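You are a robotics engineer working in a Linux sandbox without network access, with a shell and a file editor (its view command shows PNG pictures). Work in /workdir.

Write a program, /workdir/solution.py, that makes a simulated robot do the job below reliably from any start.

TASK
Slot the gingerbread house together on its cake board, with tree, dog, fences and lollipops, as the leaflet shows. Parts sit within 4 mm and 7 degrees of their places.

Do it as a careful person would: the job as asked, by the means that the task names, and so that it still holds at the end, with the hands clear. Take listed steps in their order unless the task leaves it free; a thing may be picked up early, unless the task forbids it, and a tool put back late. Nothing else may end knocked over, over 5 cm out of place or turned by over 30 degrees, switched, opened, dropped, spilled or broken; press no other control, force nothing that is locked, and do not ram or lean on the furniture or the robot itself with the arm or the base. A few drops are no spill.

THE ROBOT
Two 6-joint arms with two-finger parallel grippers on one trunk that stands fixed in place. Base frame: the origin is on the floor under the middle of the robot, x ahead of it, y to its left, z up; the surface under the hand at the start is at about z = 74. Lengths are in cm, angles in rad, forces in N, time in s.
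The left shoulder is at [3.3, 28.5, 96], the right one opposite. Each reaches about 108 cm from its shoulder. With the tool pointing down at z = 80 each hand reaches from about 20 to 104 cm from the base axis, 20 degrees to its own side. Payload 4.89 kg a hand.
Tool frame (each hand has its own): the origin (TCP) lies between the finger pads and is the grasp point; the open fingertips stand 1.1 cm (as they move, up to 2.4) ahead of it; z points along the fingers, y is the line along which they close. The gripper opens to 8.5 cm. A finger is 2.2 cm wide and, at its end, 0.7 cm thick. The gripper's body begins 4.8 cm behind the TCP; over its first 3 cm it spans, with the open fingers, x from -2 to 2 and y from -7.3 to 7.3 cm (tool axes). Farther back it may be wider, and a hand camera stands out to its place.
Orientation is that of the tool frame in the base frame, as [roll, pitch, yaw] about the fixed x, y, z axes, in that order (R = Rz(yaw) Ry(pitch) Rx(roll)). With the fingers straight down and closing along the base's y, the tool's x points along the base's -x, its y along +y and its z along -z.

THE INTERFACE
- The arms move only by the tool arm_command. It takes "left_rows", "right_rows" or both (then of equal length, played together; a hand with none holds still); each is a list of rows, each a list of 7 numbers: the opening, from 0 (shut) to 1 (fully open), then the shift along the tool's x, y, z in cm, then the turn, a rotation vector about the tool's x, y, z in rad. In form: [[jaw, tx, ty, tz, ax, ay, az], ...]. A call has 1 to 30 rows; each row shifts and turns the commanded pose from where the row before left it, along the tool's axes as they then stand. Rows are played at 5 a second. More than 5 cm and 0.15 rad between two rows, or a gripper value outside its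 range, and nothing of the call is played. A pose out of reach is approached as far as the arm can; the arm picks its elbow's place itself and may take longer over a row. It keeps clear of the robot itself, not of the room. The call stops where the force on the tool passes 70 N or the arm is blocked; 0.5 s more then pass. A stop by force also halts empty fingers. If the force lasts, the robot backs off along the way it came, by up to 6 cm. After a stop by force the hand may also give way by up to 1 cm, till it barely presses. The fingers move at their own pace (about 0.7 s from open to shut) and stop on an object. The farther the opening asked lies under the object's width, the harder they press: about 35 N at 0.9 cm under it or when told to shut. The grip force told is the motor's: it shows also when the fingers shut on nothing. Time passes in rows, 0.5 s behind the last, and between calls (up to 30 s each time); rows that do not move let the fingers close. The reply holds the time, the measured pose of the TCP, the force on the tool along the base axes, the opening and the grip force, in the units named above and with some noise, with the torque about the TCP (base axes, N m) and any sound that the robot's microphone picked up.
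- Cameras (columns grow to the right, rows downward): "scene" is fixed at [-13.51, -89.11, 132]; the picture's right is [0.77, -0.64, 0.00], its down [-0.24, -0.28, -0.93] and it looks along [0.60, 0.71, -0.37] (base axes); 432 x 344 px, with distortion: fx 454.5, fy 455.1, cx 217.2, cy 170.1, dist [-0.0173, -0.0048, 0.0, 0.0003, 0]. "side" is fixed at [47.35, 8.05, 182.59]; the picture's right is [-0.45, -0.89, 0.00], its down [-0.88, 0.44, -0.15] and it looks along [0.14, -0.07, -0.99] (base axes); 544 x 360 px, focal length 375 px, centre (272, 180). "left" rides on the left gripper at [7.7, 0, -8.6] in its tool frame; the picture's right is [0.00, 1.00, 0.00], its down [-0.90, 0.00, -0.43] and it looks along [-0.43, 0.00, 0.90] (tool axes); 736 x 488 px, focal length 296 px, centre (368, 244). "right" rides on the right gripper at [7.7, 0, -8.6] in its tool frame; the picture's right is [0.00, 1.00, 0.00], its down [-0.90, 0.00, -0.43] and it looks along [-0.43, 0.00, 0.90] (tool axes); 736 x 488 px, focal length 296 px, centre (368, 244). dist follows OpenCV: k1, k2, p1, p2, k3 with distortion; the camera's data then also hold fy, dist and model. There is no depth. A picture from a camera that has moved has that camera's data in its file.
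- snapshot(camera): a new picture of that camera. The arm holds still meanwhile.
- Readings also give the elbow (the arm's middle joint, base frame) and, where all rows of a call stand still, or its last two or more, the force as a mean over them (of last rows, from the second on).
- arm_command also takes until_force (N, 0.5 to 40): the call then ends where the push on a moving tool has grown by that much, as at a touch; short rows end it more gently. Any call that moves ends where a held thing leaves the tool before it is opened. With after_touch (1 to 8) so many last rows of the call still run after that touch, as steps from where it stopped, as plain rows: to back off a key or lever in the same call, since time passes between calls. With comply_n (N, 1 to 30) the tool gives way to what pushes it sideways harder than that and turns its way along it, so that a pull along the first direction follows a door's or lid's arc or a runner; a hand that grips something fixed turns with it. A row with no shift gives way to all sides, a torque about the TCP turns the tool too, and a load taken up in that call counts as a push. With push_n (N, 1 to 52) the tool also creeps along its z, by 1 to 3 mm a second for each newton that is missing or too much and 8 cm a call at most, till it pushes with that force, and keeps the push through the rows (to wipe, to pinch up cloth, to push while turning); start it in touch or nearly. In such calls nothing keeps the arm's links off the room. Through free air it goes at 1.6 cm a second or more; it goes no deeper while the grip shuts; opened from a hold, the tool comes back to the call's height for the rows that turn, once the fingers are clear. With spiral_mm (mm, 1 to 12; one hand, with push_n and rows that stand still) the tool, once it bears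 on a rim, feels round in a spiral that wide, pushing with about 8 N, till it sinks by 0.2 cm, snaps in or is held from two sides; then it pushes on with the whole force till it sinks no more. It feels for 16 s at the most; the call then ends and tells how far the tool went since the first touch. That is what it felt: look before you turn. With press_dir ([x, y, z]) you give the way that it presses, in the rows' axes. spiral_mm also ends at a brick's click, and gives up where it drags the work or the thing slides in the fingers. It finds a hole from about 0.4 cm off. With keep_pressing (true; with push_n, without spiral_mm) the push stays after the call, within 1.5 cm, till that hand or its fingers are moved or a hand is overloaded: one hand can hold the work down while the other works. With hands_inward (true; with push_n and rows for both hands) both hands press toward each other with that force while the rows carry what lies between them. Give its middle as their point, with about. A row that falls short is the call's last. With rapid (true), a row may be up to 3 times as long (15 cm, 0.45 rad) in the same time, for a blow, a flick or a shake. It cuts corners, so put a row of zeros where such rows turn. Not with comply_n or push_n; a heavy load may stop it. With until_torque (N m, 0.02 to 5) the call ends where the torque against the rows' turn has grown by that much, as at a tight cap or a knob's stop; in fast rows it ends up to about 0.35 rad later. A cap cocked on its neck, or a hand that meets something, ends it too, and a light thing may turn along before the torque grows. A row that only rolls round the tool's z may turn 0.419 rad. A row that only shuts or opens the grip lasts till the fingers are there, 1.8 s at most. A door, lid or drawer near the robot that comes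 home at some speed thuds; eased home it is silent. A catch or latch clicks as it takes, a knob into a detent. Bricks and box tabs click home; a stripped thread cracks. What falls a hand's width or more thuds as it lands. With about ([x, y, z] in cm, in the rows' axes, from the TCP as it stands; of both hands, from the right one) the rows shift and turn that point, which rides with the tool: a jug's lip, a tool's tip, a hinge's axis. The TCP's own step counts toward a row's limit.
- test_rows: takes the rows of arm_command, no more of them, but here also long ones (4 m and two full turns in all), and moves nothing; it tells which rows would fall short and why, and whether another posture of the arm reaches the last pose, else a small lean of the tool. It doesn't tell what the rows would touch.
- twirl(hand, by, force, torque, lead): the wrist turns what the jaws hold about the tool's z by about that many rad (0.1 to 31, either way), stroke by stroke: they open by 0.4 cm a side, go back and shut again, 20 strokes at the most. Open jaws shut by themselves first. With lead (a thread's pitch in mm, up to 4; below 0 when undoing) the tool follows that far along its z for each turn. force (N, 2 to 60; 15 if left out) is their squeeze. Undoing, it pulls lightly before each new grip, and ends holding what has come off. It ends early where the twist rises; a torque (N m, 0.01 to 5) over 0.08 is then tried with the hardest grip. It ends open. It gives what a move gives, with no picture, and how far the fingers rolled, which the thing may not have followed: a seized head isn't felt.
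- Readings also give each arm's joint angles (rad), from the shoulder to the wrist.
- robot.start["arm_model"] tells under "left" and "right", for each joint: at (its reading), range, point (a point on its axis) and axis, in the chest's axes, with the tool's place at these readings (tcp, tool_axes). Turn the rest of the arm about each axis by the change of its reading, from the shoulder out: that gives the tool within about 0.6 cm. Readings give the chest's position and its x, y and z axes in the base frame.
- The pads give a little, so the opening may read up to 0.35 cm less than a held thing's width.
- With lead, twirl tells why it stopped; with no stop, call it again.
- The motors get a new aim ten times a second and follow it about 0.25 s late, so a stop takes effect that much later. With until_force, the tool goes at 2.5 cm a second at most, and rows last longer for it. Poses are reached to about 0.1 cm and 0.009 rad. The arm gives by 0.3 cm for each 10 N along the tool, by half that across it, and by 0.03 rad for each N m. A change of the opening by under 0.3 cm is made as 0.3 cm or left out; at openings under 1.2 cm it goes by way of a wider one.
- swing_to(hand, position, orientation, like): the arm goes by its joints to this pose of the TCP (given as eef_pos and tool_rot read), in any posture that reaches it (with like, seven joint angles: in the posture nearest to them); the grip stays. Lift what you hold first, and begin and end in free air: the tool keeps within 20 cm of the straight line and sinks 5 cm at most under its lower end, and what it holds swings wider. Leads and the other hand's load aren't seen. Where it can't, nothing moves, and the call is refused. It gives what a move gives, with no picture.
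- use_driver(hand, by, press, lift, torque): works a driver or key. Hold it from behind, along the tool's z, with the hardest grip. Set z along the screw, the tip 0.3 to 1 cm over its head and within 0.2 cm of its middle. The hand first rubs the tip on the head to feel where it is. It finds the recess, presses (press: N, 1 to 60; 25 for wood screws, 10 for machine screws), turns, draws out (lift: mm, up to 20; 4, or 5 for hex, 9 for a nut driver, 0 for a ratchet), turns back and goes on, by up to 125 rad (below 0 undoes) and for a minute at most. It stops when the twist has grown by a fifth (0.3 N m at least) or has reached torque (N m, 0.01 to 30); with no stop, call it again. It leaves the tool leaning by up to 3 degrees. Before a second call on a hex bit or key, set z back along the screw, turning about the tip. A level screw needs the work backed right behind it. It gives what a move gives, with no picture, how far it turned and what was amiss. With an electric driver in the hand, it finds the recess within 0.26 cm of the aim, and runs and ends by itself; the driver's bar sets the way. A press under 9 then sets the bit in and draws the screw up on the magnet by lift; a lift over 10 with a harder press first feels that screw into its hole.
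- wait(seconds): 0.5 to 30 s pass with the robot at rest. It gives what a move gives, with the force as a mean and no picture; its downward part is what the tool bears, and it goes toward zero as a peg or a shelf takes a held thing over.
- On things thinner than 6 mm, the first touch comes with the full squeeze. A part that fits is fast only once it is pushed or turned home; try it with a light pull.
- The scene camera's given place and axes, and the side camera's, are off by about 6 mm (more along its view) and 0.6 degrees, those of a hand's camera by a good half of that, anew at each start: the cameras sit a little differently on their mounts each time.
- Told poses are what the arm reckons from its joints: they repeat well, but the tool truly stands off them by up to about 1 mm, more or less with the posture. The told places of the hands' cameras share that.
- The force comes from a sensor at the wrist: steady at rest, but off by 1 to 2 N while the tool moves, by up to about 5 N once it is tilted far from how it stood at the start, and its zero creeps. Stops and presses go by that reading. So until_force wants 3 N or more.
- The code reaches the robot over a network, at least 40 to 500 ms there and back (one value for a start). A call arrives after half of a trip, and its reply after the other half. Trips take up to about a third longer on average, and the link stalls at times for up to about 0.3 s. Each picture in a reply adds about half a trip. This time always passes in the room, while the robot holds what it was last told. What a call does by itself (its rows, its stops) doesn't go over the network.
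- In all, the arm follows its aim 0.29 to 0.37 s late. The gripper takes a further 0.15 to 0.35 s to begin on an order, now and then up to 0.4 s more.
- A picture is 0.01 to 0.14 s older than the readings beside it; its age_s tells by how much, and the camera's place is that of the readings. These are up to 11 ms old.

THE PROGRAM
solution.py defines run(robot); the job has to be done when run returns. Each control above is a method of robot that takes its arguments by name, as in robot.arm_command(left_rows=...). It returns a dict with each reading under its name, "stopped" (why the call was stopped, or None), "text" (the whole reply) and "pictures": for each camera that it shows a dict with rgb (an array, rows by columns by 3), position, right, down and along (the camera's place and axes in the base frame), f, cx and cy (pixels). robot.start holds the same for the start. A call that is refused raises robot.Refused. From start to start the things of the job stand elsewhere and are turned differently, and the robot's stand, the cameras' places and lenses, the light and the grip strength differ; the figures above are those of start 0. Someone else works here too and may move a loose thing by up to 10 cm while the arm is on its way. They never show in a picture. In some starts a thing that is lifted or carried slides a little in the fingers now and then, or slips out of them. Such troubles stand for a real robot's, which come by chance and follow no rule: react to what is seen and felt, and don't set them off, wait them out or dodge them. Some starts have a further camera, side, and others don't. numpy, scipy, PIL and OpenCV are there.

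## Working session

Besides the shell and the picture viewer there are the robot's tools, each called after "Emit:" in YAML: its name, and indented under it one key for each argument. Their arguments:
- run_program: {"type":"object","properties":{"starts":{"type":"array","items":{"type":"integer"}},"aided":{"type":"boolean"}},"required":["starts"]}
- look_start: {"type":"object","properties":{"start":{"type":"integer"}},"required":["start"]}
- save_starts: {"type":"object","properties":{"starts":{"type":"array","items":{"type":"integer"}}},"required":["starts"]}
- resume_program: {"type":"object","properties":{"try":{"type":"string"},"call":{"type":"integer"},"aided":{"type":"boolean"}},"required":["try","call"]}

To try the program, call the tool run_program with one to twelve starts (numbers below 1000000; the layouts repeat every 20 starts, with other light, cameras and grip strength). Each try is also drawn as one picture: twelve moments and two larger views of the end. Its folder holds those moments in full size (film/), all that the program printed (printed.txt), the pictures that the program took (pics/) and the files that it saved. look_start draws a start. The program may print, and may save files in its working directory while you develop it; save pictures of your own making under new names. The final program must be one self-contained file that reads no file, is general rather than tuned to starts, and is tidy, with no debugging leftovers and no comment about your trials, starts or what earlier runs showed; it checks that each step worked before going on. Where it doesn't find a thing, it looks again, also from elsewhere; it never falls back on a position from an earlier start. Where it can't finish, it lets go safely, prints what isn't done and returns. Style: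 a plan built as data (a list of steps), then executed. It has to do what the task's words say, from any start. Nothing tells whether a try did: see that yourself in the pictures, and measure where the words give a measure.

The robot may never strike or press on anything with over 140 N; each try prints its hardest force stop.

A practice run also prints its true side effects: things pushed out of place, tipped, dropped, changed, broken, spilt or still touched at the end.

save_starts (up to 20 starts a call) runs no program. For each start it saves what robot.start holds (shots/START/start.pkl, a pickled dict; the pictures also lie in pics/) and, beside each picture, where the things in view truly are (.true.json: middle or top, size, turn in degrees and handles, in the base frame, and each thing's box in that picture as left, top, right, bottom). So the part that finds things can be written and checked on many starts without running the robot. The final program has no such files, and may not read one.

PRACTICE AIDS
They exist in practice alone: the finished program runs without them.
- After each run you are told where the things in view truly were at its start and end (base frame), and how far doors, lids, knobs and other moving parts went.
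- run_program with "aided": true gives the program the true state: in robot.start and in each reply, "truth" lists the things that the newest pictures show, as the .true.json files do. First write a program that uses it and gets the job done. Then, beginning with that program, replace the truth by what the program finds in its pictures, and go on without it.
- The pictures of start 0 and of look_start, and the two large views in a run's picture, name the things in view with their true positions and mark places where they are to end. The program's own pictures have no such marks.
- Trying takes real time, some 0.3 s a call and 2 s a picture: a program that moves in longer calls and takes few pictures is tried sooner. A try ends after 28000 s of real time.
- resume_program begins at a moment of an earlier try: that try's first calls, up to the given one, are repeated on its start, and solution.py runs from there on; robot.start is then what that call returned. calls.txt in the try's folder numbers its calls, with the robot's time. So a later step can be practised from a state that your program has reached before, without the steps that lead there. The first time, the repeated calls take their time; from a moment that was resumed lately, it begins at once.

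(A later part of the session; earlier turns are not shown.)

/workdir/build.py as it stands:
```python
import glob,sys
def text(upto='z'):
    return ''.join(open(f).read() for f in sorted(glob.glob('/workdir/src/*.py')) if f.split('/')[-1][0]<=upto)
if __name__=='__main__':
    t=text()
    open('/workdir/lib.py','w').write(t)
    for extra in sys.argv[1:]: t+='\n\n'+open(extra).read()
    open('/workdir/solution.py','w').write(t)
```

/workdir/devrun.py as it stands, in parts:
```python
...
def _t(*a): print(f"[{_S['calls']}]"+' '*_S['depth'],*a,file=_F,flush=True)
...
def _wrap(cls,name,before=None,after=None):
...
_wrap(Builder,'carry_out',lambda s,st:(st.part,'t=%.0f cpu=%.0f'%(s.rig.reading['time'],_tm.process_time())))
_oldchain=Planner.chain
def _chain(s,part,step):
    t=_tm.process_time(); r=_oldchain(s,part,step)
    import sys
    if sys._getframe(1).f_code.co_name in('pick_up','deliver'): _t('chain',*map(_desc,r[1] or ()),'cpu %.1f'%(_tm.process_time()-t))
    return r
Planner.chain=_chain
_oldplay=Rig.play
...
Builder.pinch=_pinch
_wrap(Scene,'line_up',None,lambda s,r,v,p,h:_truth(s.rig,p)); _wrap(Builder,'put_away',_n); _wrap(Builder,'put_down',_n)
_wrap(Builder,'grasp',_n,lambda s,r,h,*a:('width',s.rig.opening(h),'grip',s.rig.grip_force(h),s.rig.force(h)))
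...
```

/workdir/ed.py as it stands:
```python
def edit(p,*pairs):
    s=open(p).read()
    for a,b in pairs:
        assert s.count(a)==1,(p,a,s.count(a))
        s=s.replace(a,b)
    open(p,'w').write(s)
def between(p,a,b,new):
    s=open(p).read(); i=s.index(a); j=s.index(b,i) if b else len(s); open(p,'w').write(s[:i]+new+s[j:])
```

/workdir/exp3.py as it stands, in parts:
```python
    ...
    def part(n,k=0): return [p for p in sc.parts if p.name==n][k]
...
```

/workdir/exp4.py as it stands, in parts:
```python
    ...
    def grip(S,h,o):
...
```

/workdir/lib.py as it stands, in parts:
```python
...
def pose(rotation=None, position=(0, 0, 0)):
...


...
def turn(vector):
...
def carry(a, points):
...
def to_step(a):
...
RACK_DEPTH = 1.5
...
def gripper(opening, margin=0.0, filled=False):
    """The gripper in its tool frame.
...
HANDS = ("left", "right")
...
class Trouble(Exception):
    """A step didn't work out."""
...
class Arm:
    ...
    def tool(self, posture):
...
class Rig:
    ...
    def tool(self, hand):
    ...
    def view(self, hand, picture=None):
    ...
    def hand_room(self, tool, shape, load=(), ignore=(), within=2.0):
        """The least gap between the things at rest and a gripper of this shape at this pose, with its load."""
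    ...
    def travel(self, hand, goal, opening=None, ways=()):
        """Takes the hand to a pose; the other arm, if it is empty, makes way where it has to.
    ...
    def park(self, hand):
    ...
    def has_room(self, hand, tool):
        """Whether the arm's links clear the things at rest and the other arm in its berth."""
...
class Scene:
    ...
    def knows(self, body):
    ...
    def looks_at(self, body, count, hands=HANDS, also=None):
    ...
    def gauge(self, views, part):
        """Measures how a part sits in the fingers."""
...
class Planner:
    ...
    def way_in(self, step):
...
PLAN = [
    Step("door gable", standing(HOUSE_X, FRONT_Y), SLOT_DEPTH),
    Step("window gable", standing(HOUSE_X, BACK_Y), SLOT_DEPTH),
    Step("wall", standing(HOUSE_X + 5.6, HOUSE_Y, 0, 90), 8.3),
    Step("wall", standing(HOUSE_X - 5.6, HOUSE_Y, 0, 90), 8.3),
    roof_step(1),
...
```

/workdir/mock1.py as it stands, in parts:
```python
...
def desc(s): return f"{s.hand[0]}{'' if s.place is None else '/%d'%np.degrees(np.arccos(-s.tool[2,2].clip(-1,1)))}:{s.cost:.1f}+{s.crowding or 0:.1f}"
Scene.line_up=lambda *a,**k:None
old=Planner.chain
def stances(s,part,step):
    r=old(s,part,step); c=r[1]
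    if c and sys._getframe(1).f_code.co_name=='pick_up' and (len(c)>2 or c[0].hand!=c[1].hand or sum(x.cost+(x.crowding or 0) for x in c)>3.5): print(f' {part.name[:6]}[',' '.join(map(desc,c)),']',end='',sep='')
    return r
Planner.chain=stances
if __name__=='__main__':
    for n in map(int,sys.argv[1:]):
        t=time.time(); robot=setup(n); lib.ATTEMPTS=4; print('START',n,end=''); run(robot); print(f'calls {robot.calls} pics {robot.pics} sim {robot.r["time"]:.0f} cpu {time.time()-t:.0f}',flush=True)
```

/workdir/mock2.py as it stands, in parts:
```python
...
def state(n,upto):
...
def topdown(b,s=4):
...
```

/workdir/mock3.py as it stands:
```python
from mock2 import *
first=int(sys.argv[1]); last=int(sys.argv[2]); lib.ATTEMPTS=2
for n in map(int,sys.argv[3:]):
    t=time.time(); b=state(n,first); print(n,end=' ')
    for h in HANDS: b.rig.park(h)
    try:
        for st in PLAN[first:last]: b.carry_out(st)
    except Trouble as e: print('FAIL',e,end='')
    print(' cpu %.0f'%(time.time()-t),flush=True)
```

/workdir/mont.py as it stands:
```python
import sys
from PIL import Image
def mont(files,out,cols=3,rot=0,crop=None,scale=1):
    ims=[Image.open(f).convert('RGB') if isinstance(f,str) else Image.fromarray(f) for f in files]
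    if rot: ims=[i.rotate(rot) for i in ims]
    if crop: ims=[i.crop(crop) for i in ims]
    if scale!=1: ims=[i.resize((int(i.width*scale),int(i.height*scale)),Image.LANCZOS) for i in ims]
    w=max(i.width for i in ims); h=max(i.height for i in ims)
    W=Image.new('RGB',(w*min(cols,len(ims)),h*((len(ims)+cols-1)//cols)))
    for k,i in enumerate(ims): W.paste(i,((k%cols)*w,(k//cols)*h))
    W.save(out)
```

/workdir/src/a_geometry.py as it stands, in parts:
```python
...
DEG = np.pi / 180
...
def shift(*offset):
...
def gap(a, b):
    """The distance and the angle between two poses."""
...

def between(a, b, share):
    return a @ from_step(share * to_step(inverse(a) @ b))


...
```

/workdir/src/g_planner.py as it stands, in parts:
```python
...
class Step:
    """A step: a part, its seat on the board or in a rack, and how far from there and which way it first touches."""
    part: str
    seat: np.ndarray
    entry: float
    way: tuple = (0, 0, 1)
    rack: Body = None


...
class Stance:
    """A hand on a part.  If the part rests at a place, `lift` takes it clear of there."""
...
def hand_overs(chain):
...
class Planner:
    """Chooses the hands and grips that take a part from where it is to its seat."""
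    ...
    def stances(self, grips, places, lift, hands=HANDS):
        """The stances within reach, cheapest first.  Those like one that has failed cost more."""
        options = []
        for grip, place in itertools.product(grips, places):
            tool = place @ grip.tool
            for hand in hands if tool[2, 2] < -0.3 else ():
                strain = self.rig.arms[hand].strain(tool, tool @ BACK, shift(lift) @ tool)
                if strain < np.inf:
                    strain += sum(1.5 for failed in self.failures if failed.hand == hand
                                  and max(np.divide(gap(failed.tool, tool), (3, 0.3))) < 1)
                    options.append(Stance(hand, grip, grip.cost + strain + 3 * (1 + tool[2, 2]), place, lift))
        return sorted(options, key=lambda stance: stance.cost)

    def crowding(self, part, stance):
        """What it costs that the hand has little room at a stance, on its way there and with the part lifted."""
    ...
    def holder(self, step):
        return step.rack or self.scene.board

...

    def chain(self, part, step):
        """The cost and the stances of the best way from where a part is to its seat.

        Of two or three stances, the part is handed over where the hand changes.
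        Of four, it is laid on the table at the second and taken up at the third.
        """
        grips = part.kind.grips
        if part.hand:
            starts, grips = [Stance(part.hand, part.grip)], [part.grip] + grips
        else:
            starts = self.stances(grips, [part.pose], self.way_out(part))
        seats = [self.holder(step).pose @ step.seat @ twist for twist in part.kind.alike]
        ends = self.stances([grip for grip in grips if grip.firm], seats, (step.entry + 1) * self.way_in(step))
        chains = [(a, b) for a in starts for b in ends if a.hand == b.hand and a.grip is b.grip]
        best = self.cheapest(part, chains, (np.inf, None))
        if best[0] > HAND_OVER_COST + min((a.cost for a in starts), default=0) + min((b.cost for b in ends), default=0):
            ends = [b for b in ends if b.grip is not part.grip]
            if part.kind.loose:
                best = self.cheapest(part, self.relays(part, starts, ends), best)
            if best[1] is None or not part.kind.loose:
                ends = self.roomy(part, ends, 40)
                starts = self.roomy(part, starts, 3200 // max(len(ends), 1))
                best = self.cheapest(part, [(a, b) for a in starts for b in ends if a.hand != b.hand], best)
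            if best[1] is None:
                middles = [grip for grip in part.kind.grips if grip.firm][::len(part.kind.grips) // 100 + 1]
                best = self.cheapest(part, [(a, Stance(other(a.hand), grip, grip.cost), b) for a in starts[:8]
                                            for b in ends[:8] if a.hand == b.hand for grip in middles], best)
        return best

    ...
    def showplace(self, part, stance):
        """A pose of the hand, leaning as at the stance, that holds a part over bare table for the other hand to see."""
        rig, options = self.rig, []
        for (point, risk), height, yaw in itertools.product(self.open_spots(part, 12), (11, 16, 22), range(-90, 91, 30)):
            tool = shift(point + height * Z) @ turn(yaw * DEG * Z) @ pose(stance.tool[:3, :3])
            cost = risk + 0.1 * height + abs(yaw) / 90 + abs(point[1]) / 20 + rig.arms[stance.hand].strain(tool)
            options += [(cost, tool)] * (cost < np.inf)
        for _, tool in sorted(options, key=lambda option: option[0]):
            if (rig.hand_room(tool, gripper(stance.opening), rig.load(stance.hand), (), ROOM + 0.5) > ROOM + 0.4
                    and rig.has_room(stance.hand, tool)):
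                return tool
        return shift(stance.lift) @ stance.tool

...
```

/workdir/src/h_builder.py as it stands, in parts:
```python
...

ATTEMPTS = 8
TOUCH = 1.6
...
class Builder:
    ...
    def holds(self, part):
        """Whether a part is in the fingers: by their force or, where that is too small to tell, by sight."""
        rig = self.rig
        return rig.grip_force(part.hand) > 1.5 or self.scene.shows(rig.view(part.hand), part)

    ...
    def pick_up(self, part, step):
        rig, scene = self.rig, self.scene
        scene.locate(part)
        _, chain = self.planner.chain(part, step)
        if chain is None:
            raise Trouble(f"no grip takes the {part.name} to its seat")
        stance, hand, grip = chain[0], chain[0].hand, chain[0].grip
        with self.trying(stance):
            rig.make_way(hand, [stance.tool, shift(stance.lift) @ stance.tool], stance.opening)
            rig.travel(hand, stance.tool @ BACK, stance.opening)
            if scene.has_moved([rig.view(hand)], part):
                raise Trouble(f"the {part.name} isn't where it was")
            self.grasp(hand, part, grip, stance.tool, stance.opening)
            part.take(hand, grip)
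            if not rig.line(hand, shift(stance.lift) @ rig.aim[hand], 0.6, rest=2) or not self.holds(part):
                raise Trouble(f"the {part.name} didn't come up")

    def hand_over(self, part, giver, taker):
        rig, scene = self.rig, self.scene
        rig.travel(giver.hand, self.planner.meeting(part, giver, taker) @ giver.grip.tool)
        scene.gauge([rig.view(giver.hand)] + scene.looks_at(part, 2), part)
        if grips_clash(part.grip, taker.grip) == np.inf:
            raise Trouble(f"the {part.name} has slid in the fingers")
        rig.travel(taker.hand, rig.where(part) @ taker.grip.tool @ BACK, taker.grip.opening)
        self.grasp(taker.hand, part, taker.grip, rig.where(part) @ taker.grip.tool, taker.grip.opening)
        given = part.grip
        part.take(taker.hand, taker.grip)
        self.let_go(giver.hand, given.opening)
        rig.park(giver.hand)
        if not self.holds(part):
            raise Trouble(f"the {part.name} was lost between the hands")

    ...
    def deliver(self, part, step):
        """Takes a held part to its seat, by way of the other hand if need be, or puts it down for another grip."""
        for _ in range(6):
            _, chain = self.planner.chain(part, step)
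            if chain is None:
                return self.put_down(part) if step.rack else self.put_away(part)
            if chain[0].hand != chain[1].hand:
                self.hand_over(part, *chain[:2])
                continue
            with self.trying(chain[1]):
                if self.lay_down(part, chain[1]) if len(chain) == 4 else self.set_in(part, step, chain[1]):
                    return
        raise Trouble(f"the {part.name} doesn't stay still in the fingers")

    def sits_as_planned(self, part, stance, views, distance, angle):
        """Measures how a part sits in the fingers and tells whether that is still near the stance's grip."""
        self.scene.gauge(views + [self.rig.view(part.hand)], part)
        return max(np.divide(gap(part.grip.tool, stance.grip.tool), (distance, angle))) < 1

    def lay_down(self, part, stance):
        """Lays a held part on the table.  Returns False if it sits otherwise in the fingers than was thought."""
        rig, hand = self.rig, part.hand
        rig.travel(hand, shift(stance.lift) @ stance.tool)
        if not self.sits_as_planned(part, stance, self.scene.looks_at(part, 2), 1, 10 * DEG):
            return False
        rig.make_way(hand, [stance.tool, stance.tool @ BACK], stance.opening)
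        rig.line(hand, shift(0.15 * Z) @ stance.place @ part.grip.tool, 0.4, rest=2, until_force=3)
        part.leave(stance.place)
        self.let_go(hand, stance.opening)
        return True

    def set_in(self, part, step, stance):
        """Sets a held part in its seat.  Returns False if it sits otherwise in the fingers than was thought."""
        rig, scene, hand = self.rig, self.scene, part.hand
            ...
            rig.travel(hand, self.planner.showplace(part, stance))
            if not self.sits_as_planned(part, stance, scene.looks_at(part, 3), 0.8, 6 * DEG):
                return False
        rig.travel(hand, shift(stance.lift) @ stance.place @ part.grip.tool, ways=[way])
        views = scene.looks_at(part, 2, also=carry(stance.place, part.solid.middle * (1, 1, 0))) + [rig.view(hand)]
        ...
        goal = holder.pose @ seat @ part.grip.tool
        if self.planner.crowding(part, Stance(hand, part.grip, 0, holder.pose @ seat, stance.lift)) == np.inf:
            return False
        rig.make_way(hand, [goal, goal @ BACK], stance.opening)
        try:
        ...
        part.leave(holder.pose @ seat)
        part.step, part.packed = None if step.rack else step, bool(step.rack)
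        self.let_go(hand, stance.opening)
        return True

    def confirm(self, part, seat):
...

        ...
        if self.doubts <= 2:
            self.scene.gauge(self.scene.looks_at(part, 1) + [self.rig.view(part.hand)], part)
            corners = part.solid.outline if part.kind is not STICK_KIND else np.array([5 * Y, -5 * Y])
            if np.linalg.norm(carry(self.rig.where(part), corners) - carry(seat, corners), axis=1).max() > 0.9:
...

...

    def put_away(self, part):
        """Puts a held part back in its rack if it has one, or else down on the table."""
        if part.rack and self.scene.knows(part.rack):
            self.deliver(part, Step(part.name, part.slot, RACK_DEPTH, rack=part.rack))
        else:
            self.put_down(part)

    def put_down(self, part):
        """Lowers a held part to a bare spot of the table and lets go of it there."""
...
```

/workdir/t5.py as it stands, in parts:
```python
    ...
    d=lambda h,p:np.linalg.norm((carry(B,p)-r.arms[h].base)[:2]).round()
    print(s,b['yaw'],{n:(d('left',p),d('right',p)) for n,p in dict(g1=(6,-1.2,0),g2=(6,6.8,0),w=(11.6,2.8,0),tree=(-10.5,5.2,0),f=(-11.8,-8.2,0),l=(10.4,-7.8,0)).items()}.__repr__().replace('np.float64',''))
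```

```bash
cd /workdir && python3 - <<'E'
from ed import *
edit('src/g_planner.py',('''            options += [(cost, tool)] * (cost < np.inf)
''','''            if cost < np.inf:
                options.append((cost, tool))
'''))
edit('src/h_builder.py',('''        if self.planner.crowding(part, Stance(hand, part.grip, 0, holder.pose @ seat, stance.lift)) == np.inf:
''','''        if not is_near(goal, stance.tool, 0.5, 4 * DEG):
'''),
('''    def sits_as_planned(self, part, stance, views, distance, angle):
        """Measures how a part sits in the fingers and tells whether that is still near the stance's grip."""
        self.scene.gauge(views + [self.rig.view(part.hand)], part)
        return max(np.divide(gap(part.grip.tool, stance.grip.tool), (distance, angle))) < 1
''','''    def gauge(self, part, count):
        """Measures how a part sits in the fingers, by its hand's own picture and so many of the other hand."""
        self.scene.gauge(self.scene.looks_at(part, count) + [self.rig.view(part.hand)], part)
'''),
('''        if not self.sits_as_planned(part, stance, self.scene.looks_at(part, 2), 1, 10 * DEG):
''','''        self.gauge(part, 2)
        if not is_near(part.grip.tool, stance.grip.tool, 1, 10 * DEG):
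'''),
('''            if not self.sits_as_planned(part, stance, scene.looks_at(part, 3), 0.8, 6 * DEG):
                return False
''','''            self.gauge(part, 3)
            stances = self.planner.stances([part.grip], [stance.place], stance.lift, [hand])
            if not stances or self.planner.crowding(part, stances[0]) == np.inf:
                return False
            stance = stances[0]
'''),
('''        rig.travel(hand, shift(stance.lift) @ stance.place @ part.grip.tool, ways=[way])''','''        rig.travel(hand, shift(stance.lift) @ stance.tool, ways=[way])'''),
('''            self.scene.gauge(self.scene.looks_at(part, 1) + [self.rig.view(part.hand)], part)
''','''            self.gauge(part, 1)
'''),
('''        scene.gauge([rig.view(giver.hand)] + scene.looks_at(part, 2), part)
''','''        self.gauge(part, 2)
'''),
('''        rig, scene = self.rig, self.scene
        rig.travel(giver.hand''','''        rig = self.rig
        rig.travel(giver.hand'''))
edit('src/a_geometry.py',('''def between(a, b, share):''','''def is_near(a, b, distance, angle):
    return max(np.divide(gap(a, b), (distance, angle))) < 1


def between(a, b, share):'''))
edit('src/g_planner.py',('''                    strain += sum(1.5 for failed in self.failures if failed.hand == hand
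                                  and max(np.divide(gap(failed.tool, tool), (3, 0.3))) < 1)''','''                    strain += sum(1.5 for failed in self.failures
                                  if failed.hand == hand and is_near(failed.tool, tool, 3, 0.3))'''))
E
python3 build.py devrun.py; python3 mock3.py 12 14 1 2 4 5 3 6 7 & python3 mock3.py 12 14 8 9 11 12 10 16 19; wait
```

```text
1  red lo[r/54:2.1+1.9 r/36:1.4+0.0] yellow[l/36:1.6+1.9 l/56:2.7+0.0] cpu 18
8  red lo[r/0:0.1+1.9 r/0:0.0+1.9 r/36:1.0+1.9 r/54:2.1+0.0] red lo[r/36:1.0+1.9 r/54:2.1+0.0] yellow[r/36:1.0+1.9 r/54:2.1+0.0] cpu 37
2  red lo[r/0:0.2+1.9 r/0:0.0+1.9 l/36:1.0+1.9 l/54:2.1+0.0] red lo[l/36:1.0+1.9 l/54:2.1+0.0] yellow[r/0:0.0+1.9 r/0:0.2+1.9 l/36:0.9+1.9 l/54:2.0+0.0] yellow[l/36:0.9+1.9 l/54:2.0+0.0] cpu 53
9  red lo[l/36:1.6+1.9 l/56:2.6+0.0] yellow[l/0:0.6+1.9 l/0:0.0+1.9 l/35:0.9+1.9 l/54:1.7+0.0] yellow[l/35:0.9+1.9 l/54:1.7+0.0] cpu 41
4  red lo[l/36:1.1+2.1 l/54:2.2+0.0] yellow[r/45:2.5+1.9 r/48:3.0+0.0] cpu 19
11  red lo[r/0:0.0+1.9 r/0:0.0+1.9 r/45:1.4+1.9 r/45:1.7+0.0] red lo[r/45:1.4+1.9 r/45:1.7+0.0] yellow[r/45:1.5+1.9 r/45:1.7+0.0] cpu 37
5  red lo[l/36:1.3+1.9 l/54:2.2+0.0] yellow[r/0:1.7+1.9 r/0:1.8+1.9 l/36:1.0+1.9 l/54:2.2+0.0] yellow[l/36:1.0+1.9 l/54:2.2+0.0] cpu 35
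12  red lo[r/0:2.2+1.9 r/0:2.2+1.9 r/36:1.0+1.9 r/54:2.2+0.0] red lo[r/36:1.0+1.9 r/54:2.2+0.0] yellow[r/36:1.0+1.9 r/54:2.1+0.0] cpu 29
3  red lo[r/36:2.2+1.9 r/63:3.9+0.0] yellow[r/54:2.7+1.9 r/36:1.4+0.0] cpu 23
10  red lo[r/36:2.0+1.9 l/43:2.3+0.0] yellow[r/0:1.7+1.9 l/20:0.7+0.0] cpu 29
6  red lo[l/0:0.0+1.9 l/0:0.0+1.9 l/36:0.9+1.9 l/54:2.2+0.0] red lo[l/36:0.9+1.9 l/54:2.2+0.0] yellow[l/25:0.5+1.9 l/65:2.6+0.0] cpu 33
16  red lo[r/54:3.0+1.9 r/40:2.1+0.0] yellow[r/25:1.5+1.9 r/25:1.6+1.9 l/36:1.1+1.9 l/54:1.6+0.0] yellow[l/36:1.1+1.9 l/54:1.6+0.0] cpu 37
7  red lo[r/45:1.7+1.9 r/45:1.5+0.0] yellow[r/25:0.5+1.9 r/24:0.5+1.9 r/44:1.4+1.9 r/45:1.5+0.0] yellow[r/44:1.4+1.9 r/45:1.5+0.0] cpu 38
19  red lo[r/0:0.1+1.9 r/0:0.0+1.9 l/44:1.5+1.9 l/45:1.7+0.0] red lo[l/44:1.5+1.9 l/45:1.7+0.0] yellow[r/45:1.7+1.9 r/45:1.6+0.0] cpu 41
```

```bash
cd /workdir && cat > t20.py <<'E'
from mock2 import *
b=state(10,12); pl=b.planner; rig=b.rig
for h in HANDS: b.rig.park(h)
print(b.scene.board.pose[:3,3],np.degrees(to_step(b.scene.board.pose)[5]))
for st in PLAN[12:14]:
    p=[p for p in b.scene.parts if p.name==st.part][0]
    seats=[b.scene.board.pose@st.seat@t for t in p.kind.alike]
    print(seats[0][:3,3])
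    ends=pl.stances([g for g in p.kind.grips if g.firm],seats,(st.entry+1)*pl.way_in(st))
    for up in (Y,-Y):
        bottom=(p.solid.outline@up).min()
        E=[s for s in ends if s.grip.tool[:3,2]@up<-0.3]
        E2=[s for s in E if (carry(s.grip.tool,gripper(3).skin)@up).min()>bottom]
        print(len(ends),len(E),len(E2),[(desc(s),s.tool[:3,2].round(1),round(rig.hand_room(s.tool,gripper(3.6),(),[p],.6),2),rig.has_room(s.hand,s.tool),pl.crowding(p,s)) for s in E2[:9]])
mont([topdown(b,6)],'pics/a.png')
E
python3 t20.py | sed 's/np.float64//g;s/array//g;s/np\.//g'
```

```text
[69.3  3.2 76.6] 91.0
[77.071  4.936 75.2  ]
174 74 25 [('l/36:1.4+0.0', ([ 0.6,  0. , -0.8]), (-2.06), True_, inf), ('r/36:1.4+0.0', ([ 0.6,  0. , -0.8]), (-2.06), True_, inf), ('l/45:1.5+0.0', ([ 0.7,  0. , -0.7]), (-1.4), False_, inf), ('r/45:1.5+0.0', ([ 0.7,  0. , -0.7]), (-1.4), False_, inf), ('r/54:1.6+0.0', ([ 0.8,  0. , -0.6]), (-1.54), False_, inf), ('l/40:2.1+0.0', ([ 0.6,  0.3, -0.8]), (-1.38), True_, inf), ('r/40:2.1+0.0', ([ 0.6, -0.3, -0.8]), (-2.05), False_, inf), ('r/45:2.1+0.0', ([ 0.7,  0. , -0.7]), (-1.2), False_, inf), ('l/40:2.1+0.0', ([ 0.6, -0.3, -0.8]), (-2.05), False_, inf)]
174 74 25 [('l/36:1.4+0.0', ([ 0.6,  0. , -0.8]), (-2.06), True_, inf), ('r/36:1.4+0.0', ([ 0.6,  0. , -0.8]), (-2.06), True_, inf), ('l/45:1.5+0.0', ([ 0.7,  0. , -0.7]), (-1.4), False_, inf), ('r/45:1.5+0.0', ([ 0.7,  0. , -0.7]), (-1.4), False_, inf), ('r/54:1.6+0.0', ([ 0.8,  0. , -0.6]), (-1.54), False_, inf), ('l/40:2.1+0.0', ([ 0.6,  0.3, -0.8]), (-1.38), True_, inf), ('r/40:2.1+0.0', ([ 0.6, -0.3, -0.8]), (-2.05), False_, inf), ('r/45:2.1+0.0', ([ 0.7,  0. , -0.7]), (-1.2), False_, inf), ('l/40:2.1+0.0', ([ 0.6, -0.3, -0.8]), (-2.05), False_, inf)]
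[76.917 13.735 75.2  ]
174 73 29 [('l/36:1.4+0.0', ([ 0.6,  0. , -0.8]), (-2.06), True_, inf), ('r/36:1.4+0.0', ([ 0.6,  0. , -0.8]), (-2.06), True_, inf), ('l/45:1.5+0.0', ([ 0.7,  0. , -0.7]), (-1.4), False_, inf), ('r/45:1.5+0.0', ([ 0.7,  0. , -0.7]), (-1.4), False_, inf), ('r/54:1.6+0.0', ([ 0.8,  0. , -0.6]), (-1.54), False_, inf), ('r/45:2.0+0.0', ([ 0.7,  0. , -0.7]), (-1.23), False_, inf), ('l/40:2.0+0.0', ([ 0.6,  0.3, -0.8]), (-2.05), False_, inf), ('l/40:2.1+0.0', ([ 0.6, -0.3, -0.8]), (-1.38), True_, inf), ('r/40:2.1+0.0', ([ 0.6, -0.3, -0.8]), (-1.38), True_, inf)]
174 73 29 [('l/36:1.4+0.0', ([ 0.6,  0. , -0.8]), (-2.06), True_, inf), ('r/36:1.4+0.0', ([ 0.6,  0. , -0.8]), (-2.06), True_, inf), ('l/45:1.5+0.0', ([ 0.7,  0. , -0.7]), (-1.4), False_, inf), ('r/45:1.5+0.0', ([ 0.7,  0. , -0.7]), (-1.4), False_, inf), ('r/54:1.6+0.0', ([ 0.8,  0. , -0.6]), (-1.54), False_, inf), ('r/45:2.0+0.0', ([ 0.7,  0. , -0.7]), (-1.23), False_, inf), ('l/40:2.0+0.0', ([ 0.6,  0.3, -0.8]), (-2.05), False_, inf), ('l/40:2.1+0.0', ([ 0.6, -0.3, -0.8]), (-1.38), True_, inf), ('r/40:2.1+0.0', ([ 0.6, -0.3, -0.8]), (-1.38), True_, inf)]
```

View /workdir/pics/a.png

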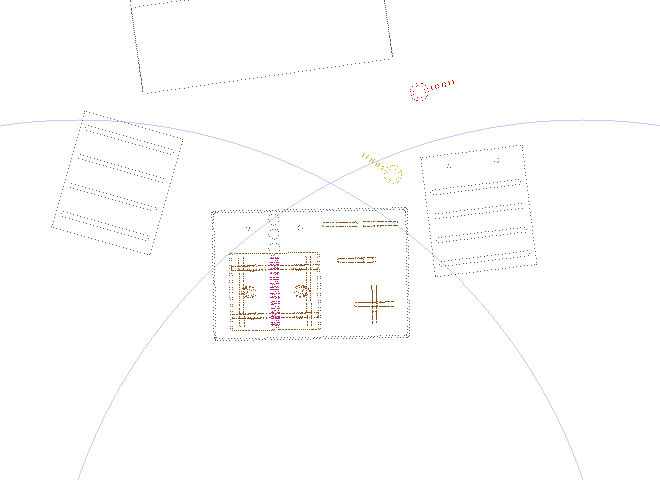

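```bash
cd /workdir && python3 - <<'E'
from ed import *
edit('src/g_planner.py',
('''    """A step: a part, its seat on the board or in a rack, and how far from there and which way it first touches."""''',
'''    """A part, its seat on the board, and how far from there and which way it first touches.

    A seat that serves only as a stopover names what it is in.
    """'''),
("    rack: Body = None\n","    stopover: Body = None\n"),
("return step.rack or self.scene.board","return step.stopover or self.scene.board"),
('''    def chain(self, part, step):''','''    def stopovers(self, part, step):
        """Seats in which a part can stand until it is taken up in another grip."""
        if part.hand is None and part.pose[2, 2] > 0.95:
            return []
        if part.kind.slight:
            return [replace(step, seat=step.seat @ turn(yaw * DEG * Z), stopover=self.scene.board) for yaw in (90, 50, -50)]
        return [Step(part.name, part.slot, RACK_DEPTH, stopover=part.rack)] if self.scene.knows(part.rack) else []

    def course(self, part, step):
        """The step, or a stopover on the way to it, and the stances for that.  A slight part is seldom handed over."""
        fallback = step, None
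        for goal in [step] + self.stopovers(part, step):
            _, chain = self.chain(part, goal)
            if chain and not (part.kind.slight and hand_overs(chain)):
                return goal, chain
            if chain and not fallback[1]:
                fallback = goal, chain
        return fallback

    def chain(self, part, step):'''))
p='src/h_builder.py'
edit(p,
('''        _, chain = self.planner.chain(part, step)
        if chain is None:
            raise Trouble(f"no grip''','''        _, chain = self.planner.course(part, step)
        if chain is None:
            raise Trouble(f"no grip'''),
('''            _, chain = self.planner.chain(part, step)
            if chain is None:
                return self.put_down(part) if step.rack else self.put_away(part)
''','''            goal, chain = self.planner.course(part, step)
            if chain is None:
                return self.put_down(part)
'''),
("else self.set_in(part, step, chain[1]):","else self.set_in(part, goal, chain[1]):"),
("        part.step, part.packed = None if step.rack else step, bool(step.rack)\n","        part.step, part.packed = None if step.stopover else step, holder is part.rack\n"),
('''    def put_away(self, part):
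        """Puts a held part back in its rack if it has one, or else down on the table."""
        if part.rack and self.scene.knows(part.rack):
            self.deliver(part, Step(part.name, part.slot, RACK_DEPTH, rack=part.rack))
        else:
            self.put_down(part)

''',''),
('''                if part.hand:
                    self.put_away(part)
''','''                if part.hand and self.scene.knows(part.rack):
                    self.deliver(part, Step(part.name, part.slot, RACK_DEPTH, stopover=part.rack))
'''),
("ATTEMPTS = 8","ATTEMPTS = 12"))
edit('mock1.py',("f_code.co_name=='pick_up' and (","f_code.co_name=='pick_up' and (r[0] is not step or "),("old=Planner.chain","old=Planner.course"),("Planner.chain=stances","Planner.course=stances"),("lib.ATTEMPTS=4","lib.ATTEMPTS=6"))
edit('mock3.py',("lib.ATTEMPTS=2","lib.ATTEMPTS=4"))
edit('devrun.py',("_oldchain=Planner.chain","_oldchain=Planner.course"),("Planner.chain=_chain","Planner.course=_chain"),("_t('chain',","_t('chain','' if r[0] is step else 'STOPOVER',"),(" _wrap(Builder,'put_away',_n);",""))
E
python3 build.py devrun.py; python3 mock3.py 12 14 10 & python3 - <<'E'
from mock2 import *
print([(n,int(round(np.degrees(to_step(pose(state(n,0).scene.board.pose[:3,:3]))[5])))) for n in range(20)])
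E
wait
```

```text
[(0, 9), (1, -84), (2, 177), (3, -93), (4, 170), (5, 176), (6, 173), (7, -89), (8, 18), (9, -89), (10, 91), (11, -5), (12, 4), (13, -5), (14, -6), (15, -88), (16, -89), (17, -90), (18, 6), (19, -161)]
10  red lo[r/25:2.4+1.9 r/25:1.5+1.9 r/25:0.5+1.9 r/65:3.0+0.0] red lo[r/25:0.5+1.9 r/65:3.0+0.0] yellow[r/36:1.9+1.9 r/63:4.0+0.0] cpu 79
```

```bash
cd /workdir && timeout 500 python3 mock1.py 12; python3 build.py devrun.py
```

```text
START 12 wall[l/38:3.1+0.0 r/18:2.3+0.0] roof p[r/45:4.8+0.0 r/21:4.2+0.0] pepper[r/0:1.0+1.9 r/0:1.1+1.7] red lo[r/0:2.2+1.9 r/0:2.2+1.9 r/36:1.0+1.9 r/54:2.2+0.0] red lo[r/36:1.0+1.9 r/54:2.2+0.0] yellow[r/36:1.0+1.9 r/54:2.1+0.0]The gingerbread house is finished.
calls 534 pics 159 sim 1235 cpu 100
```

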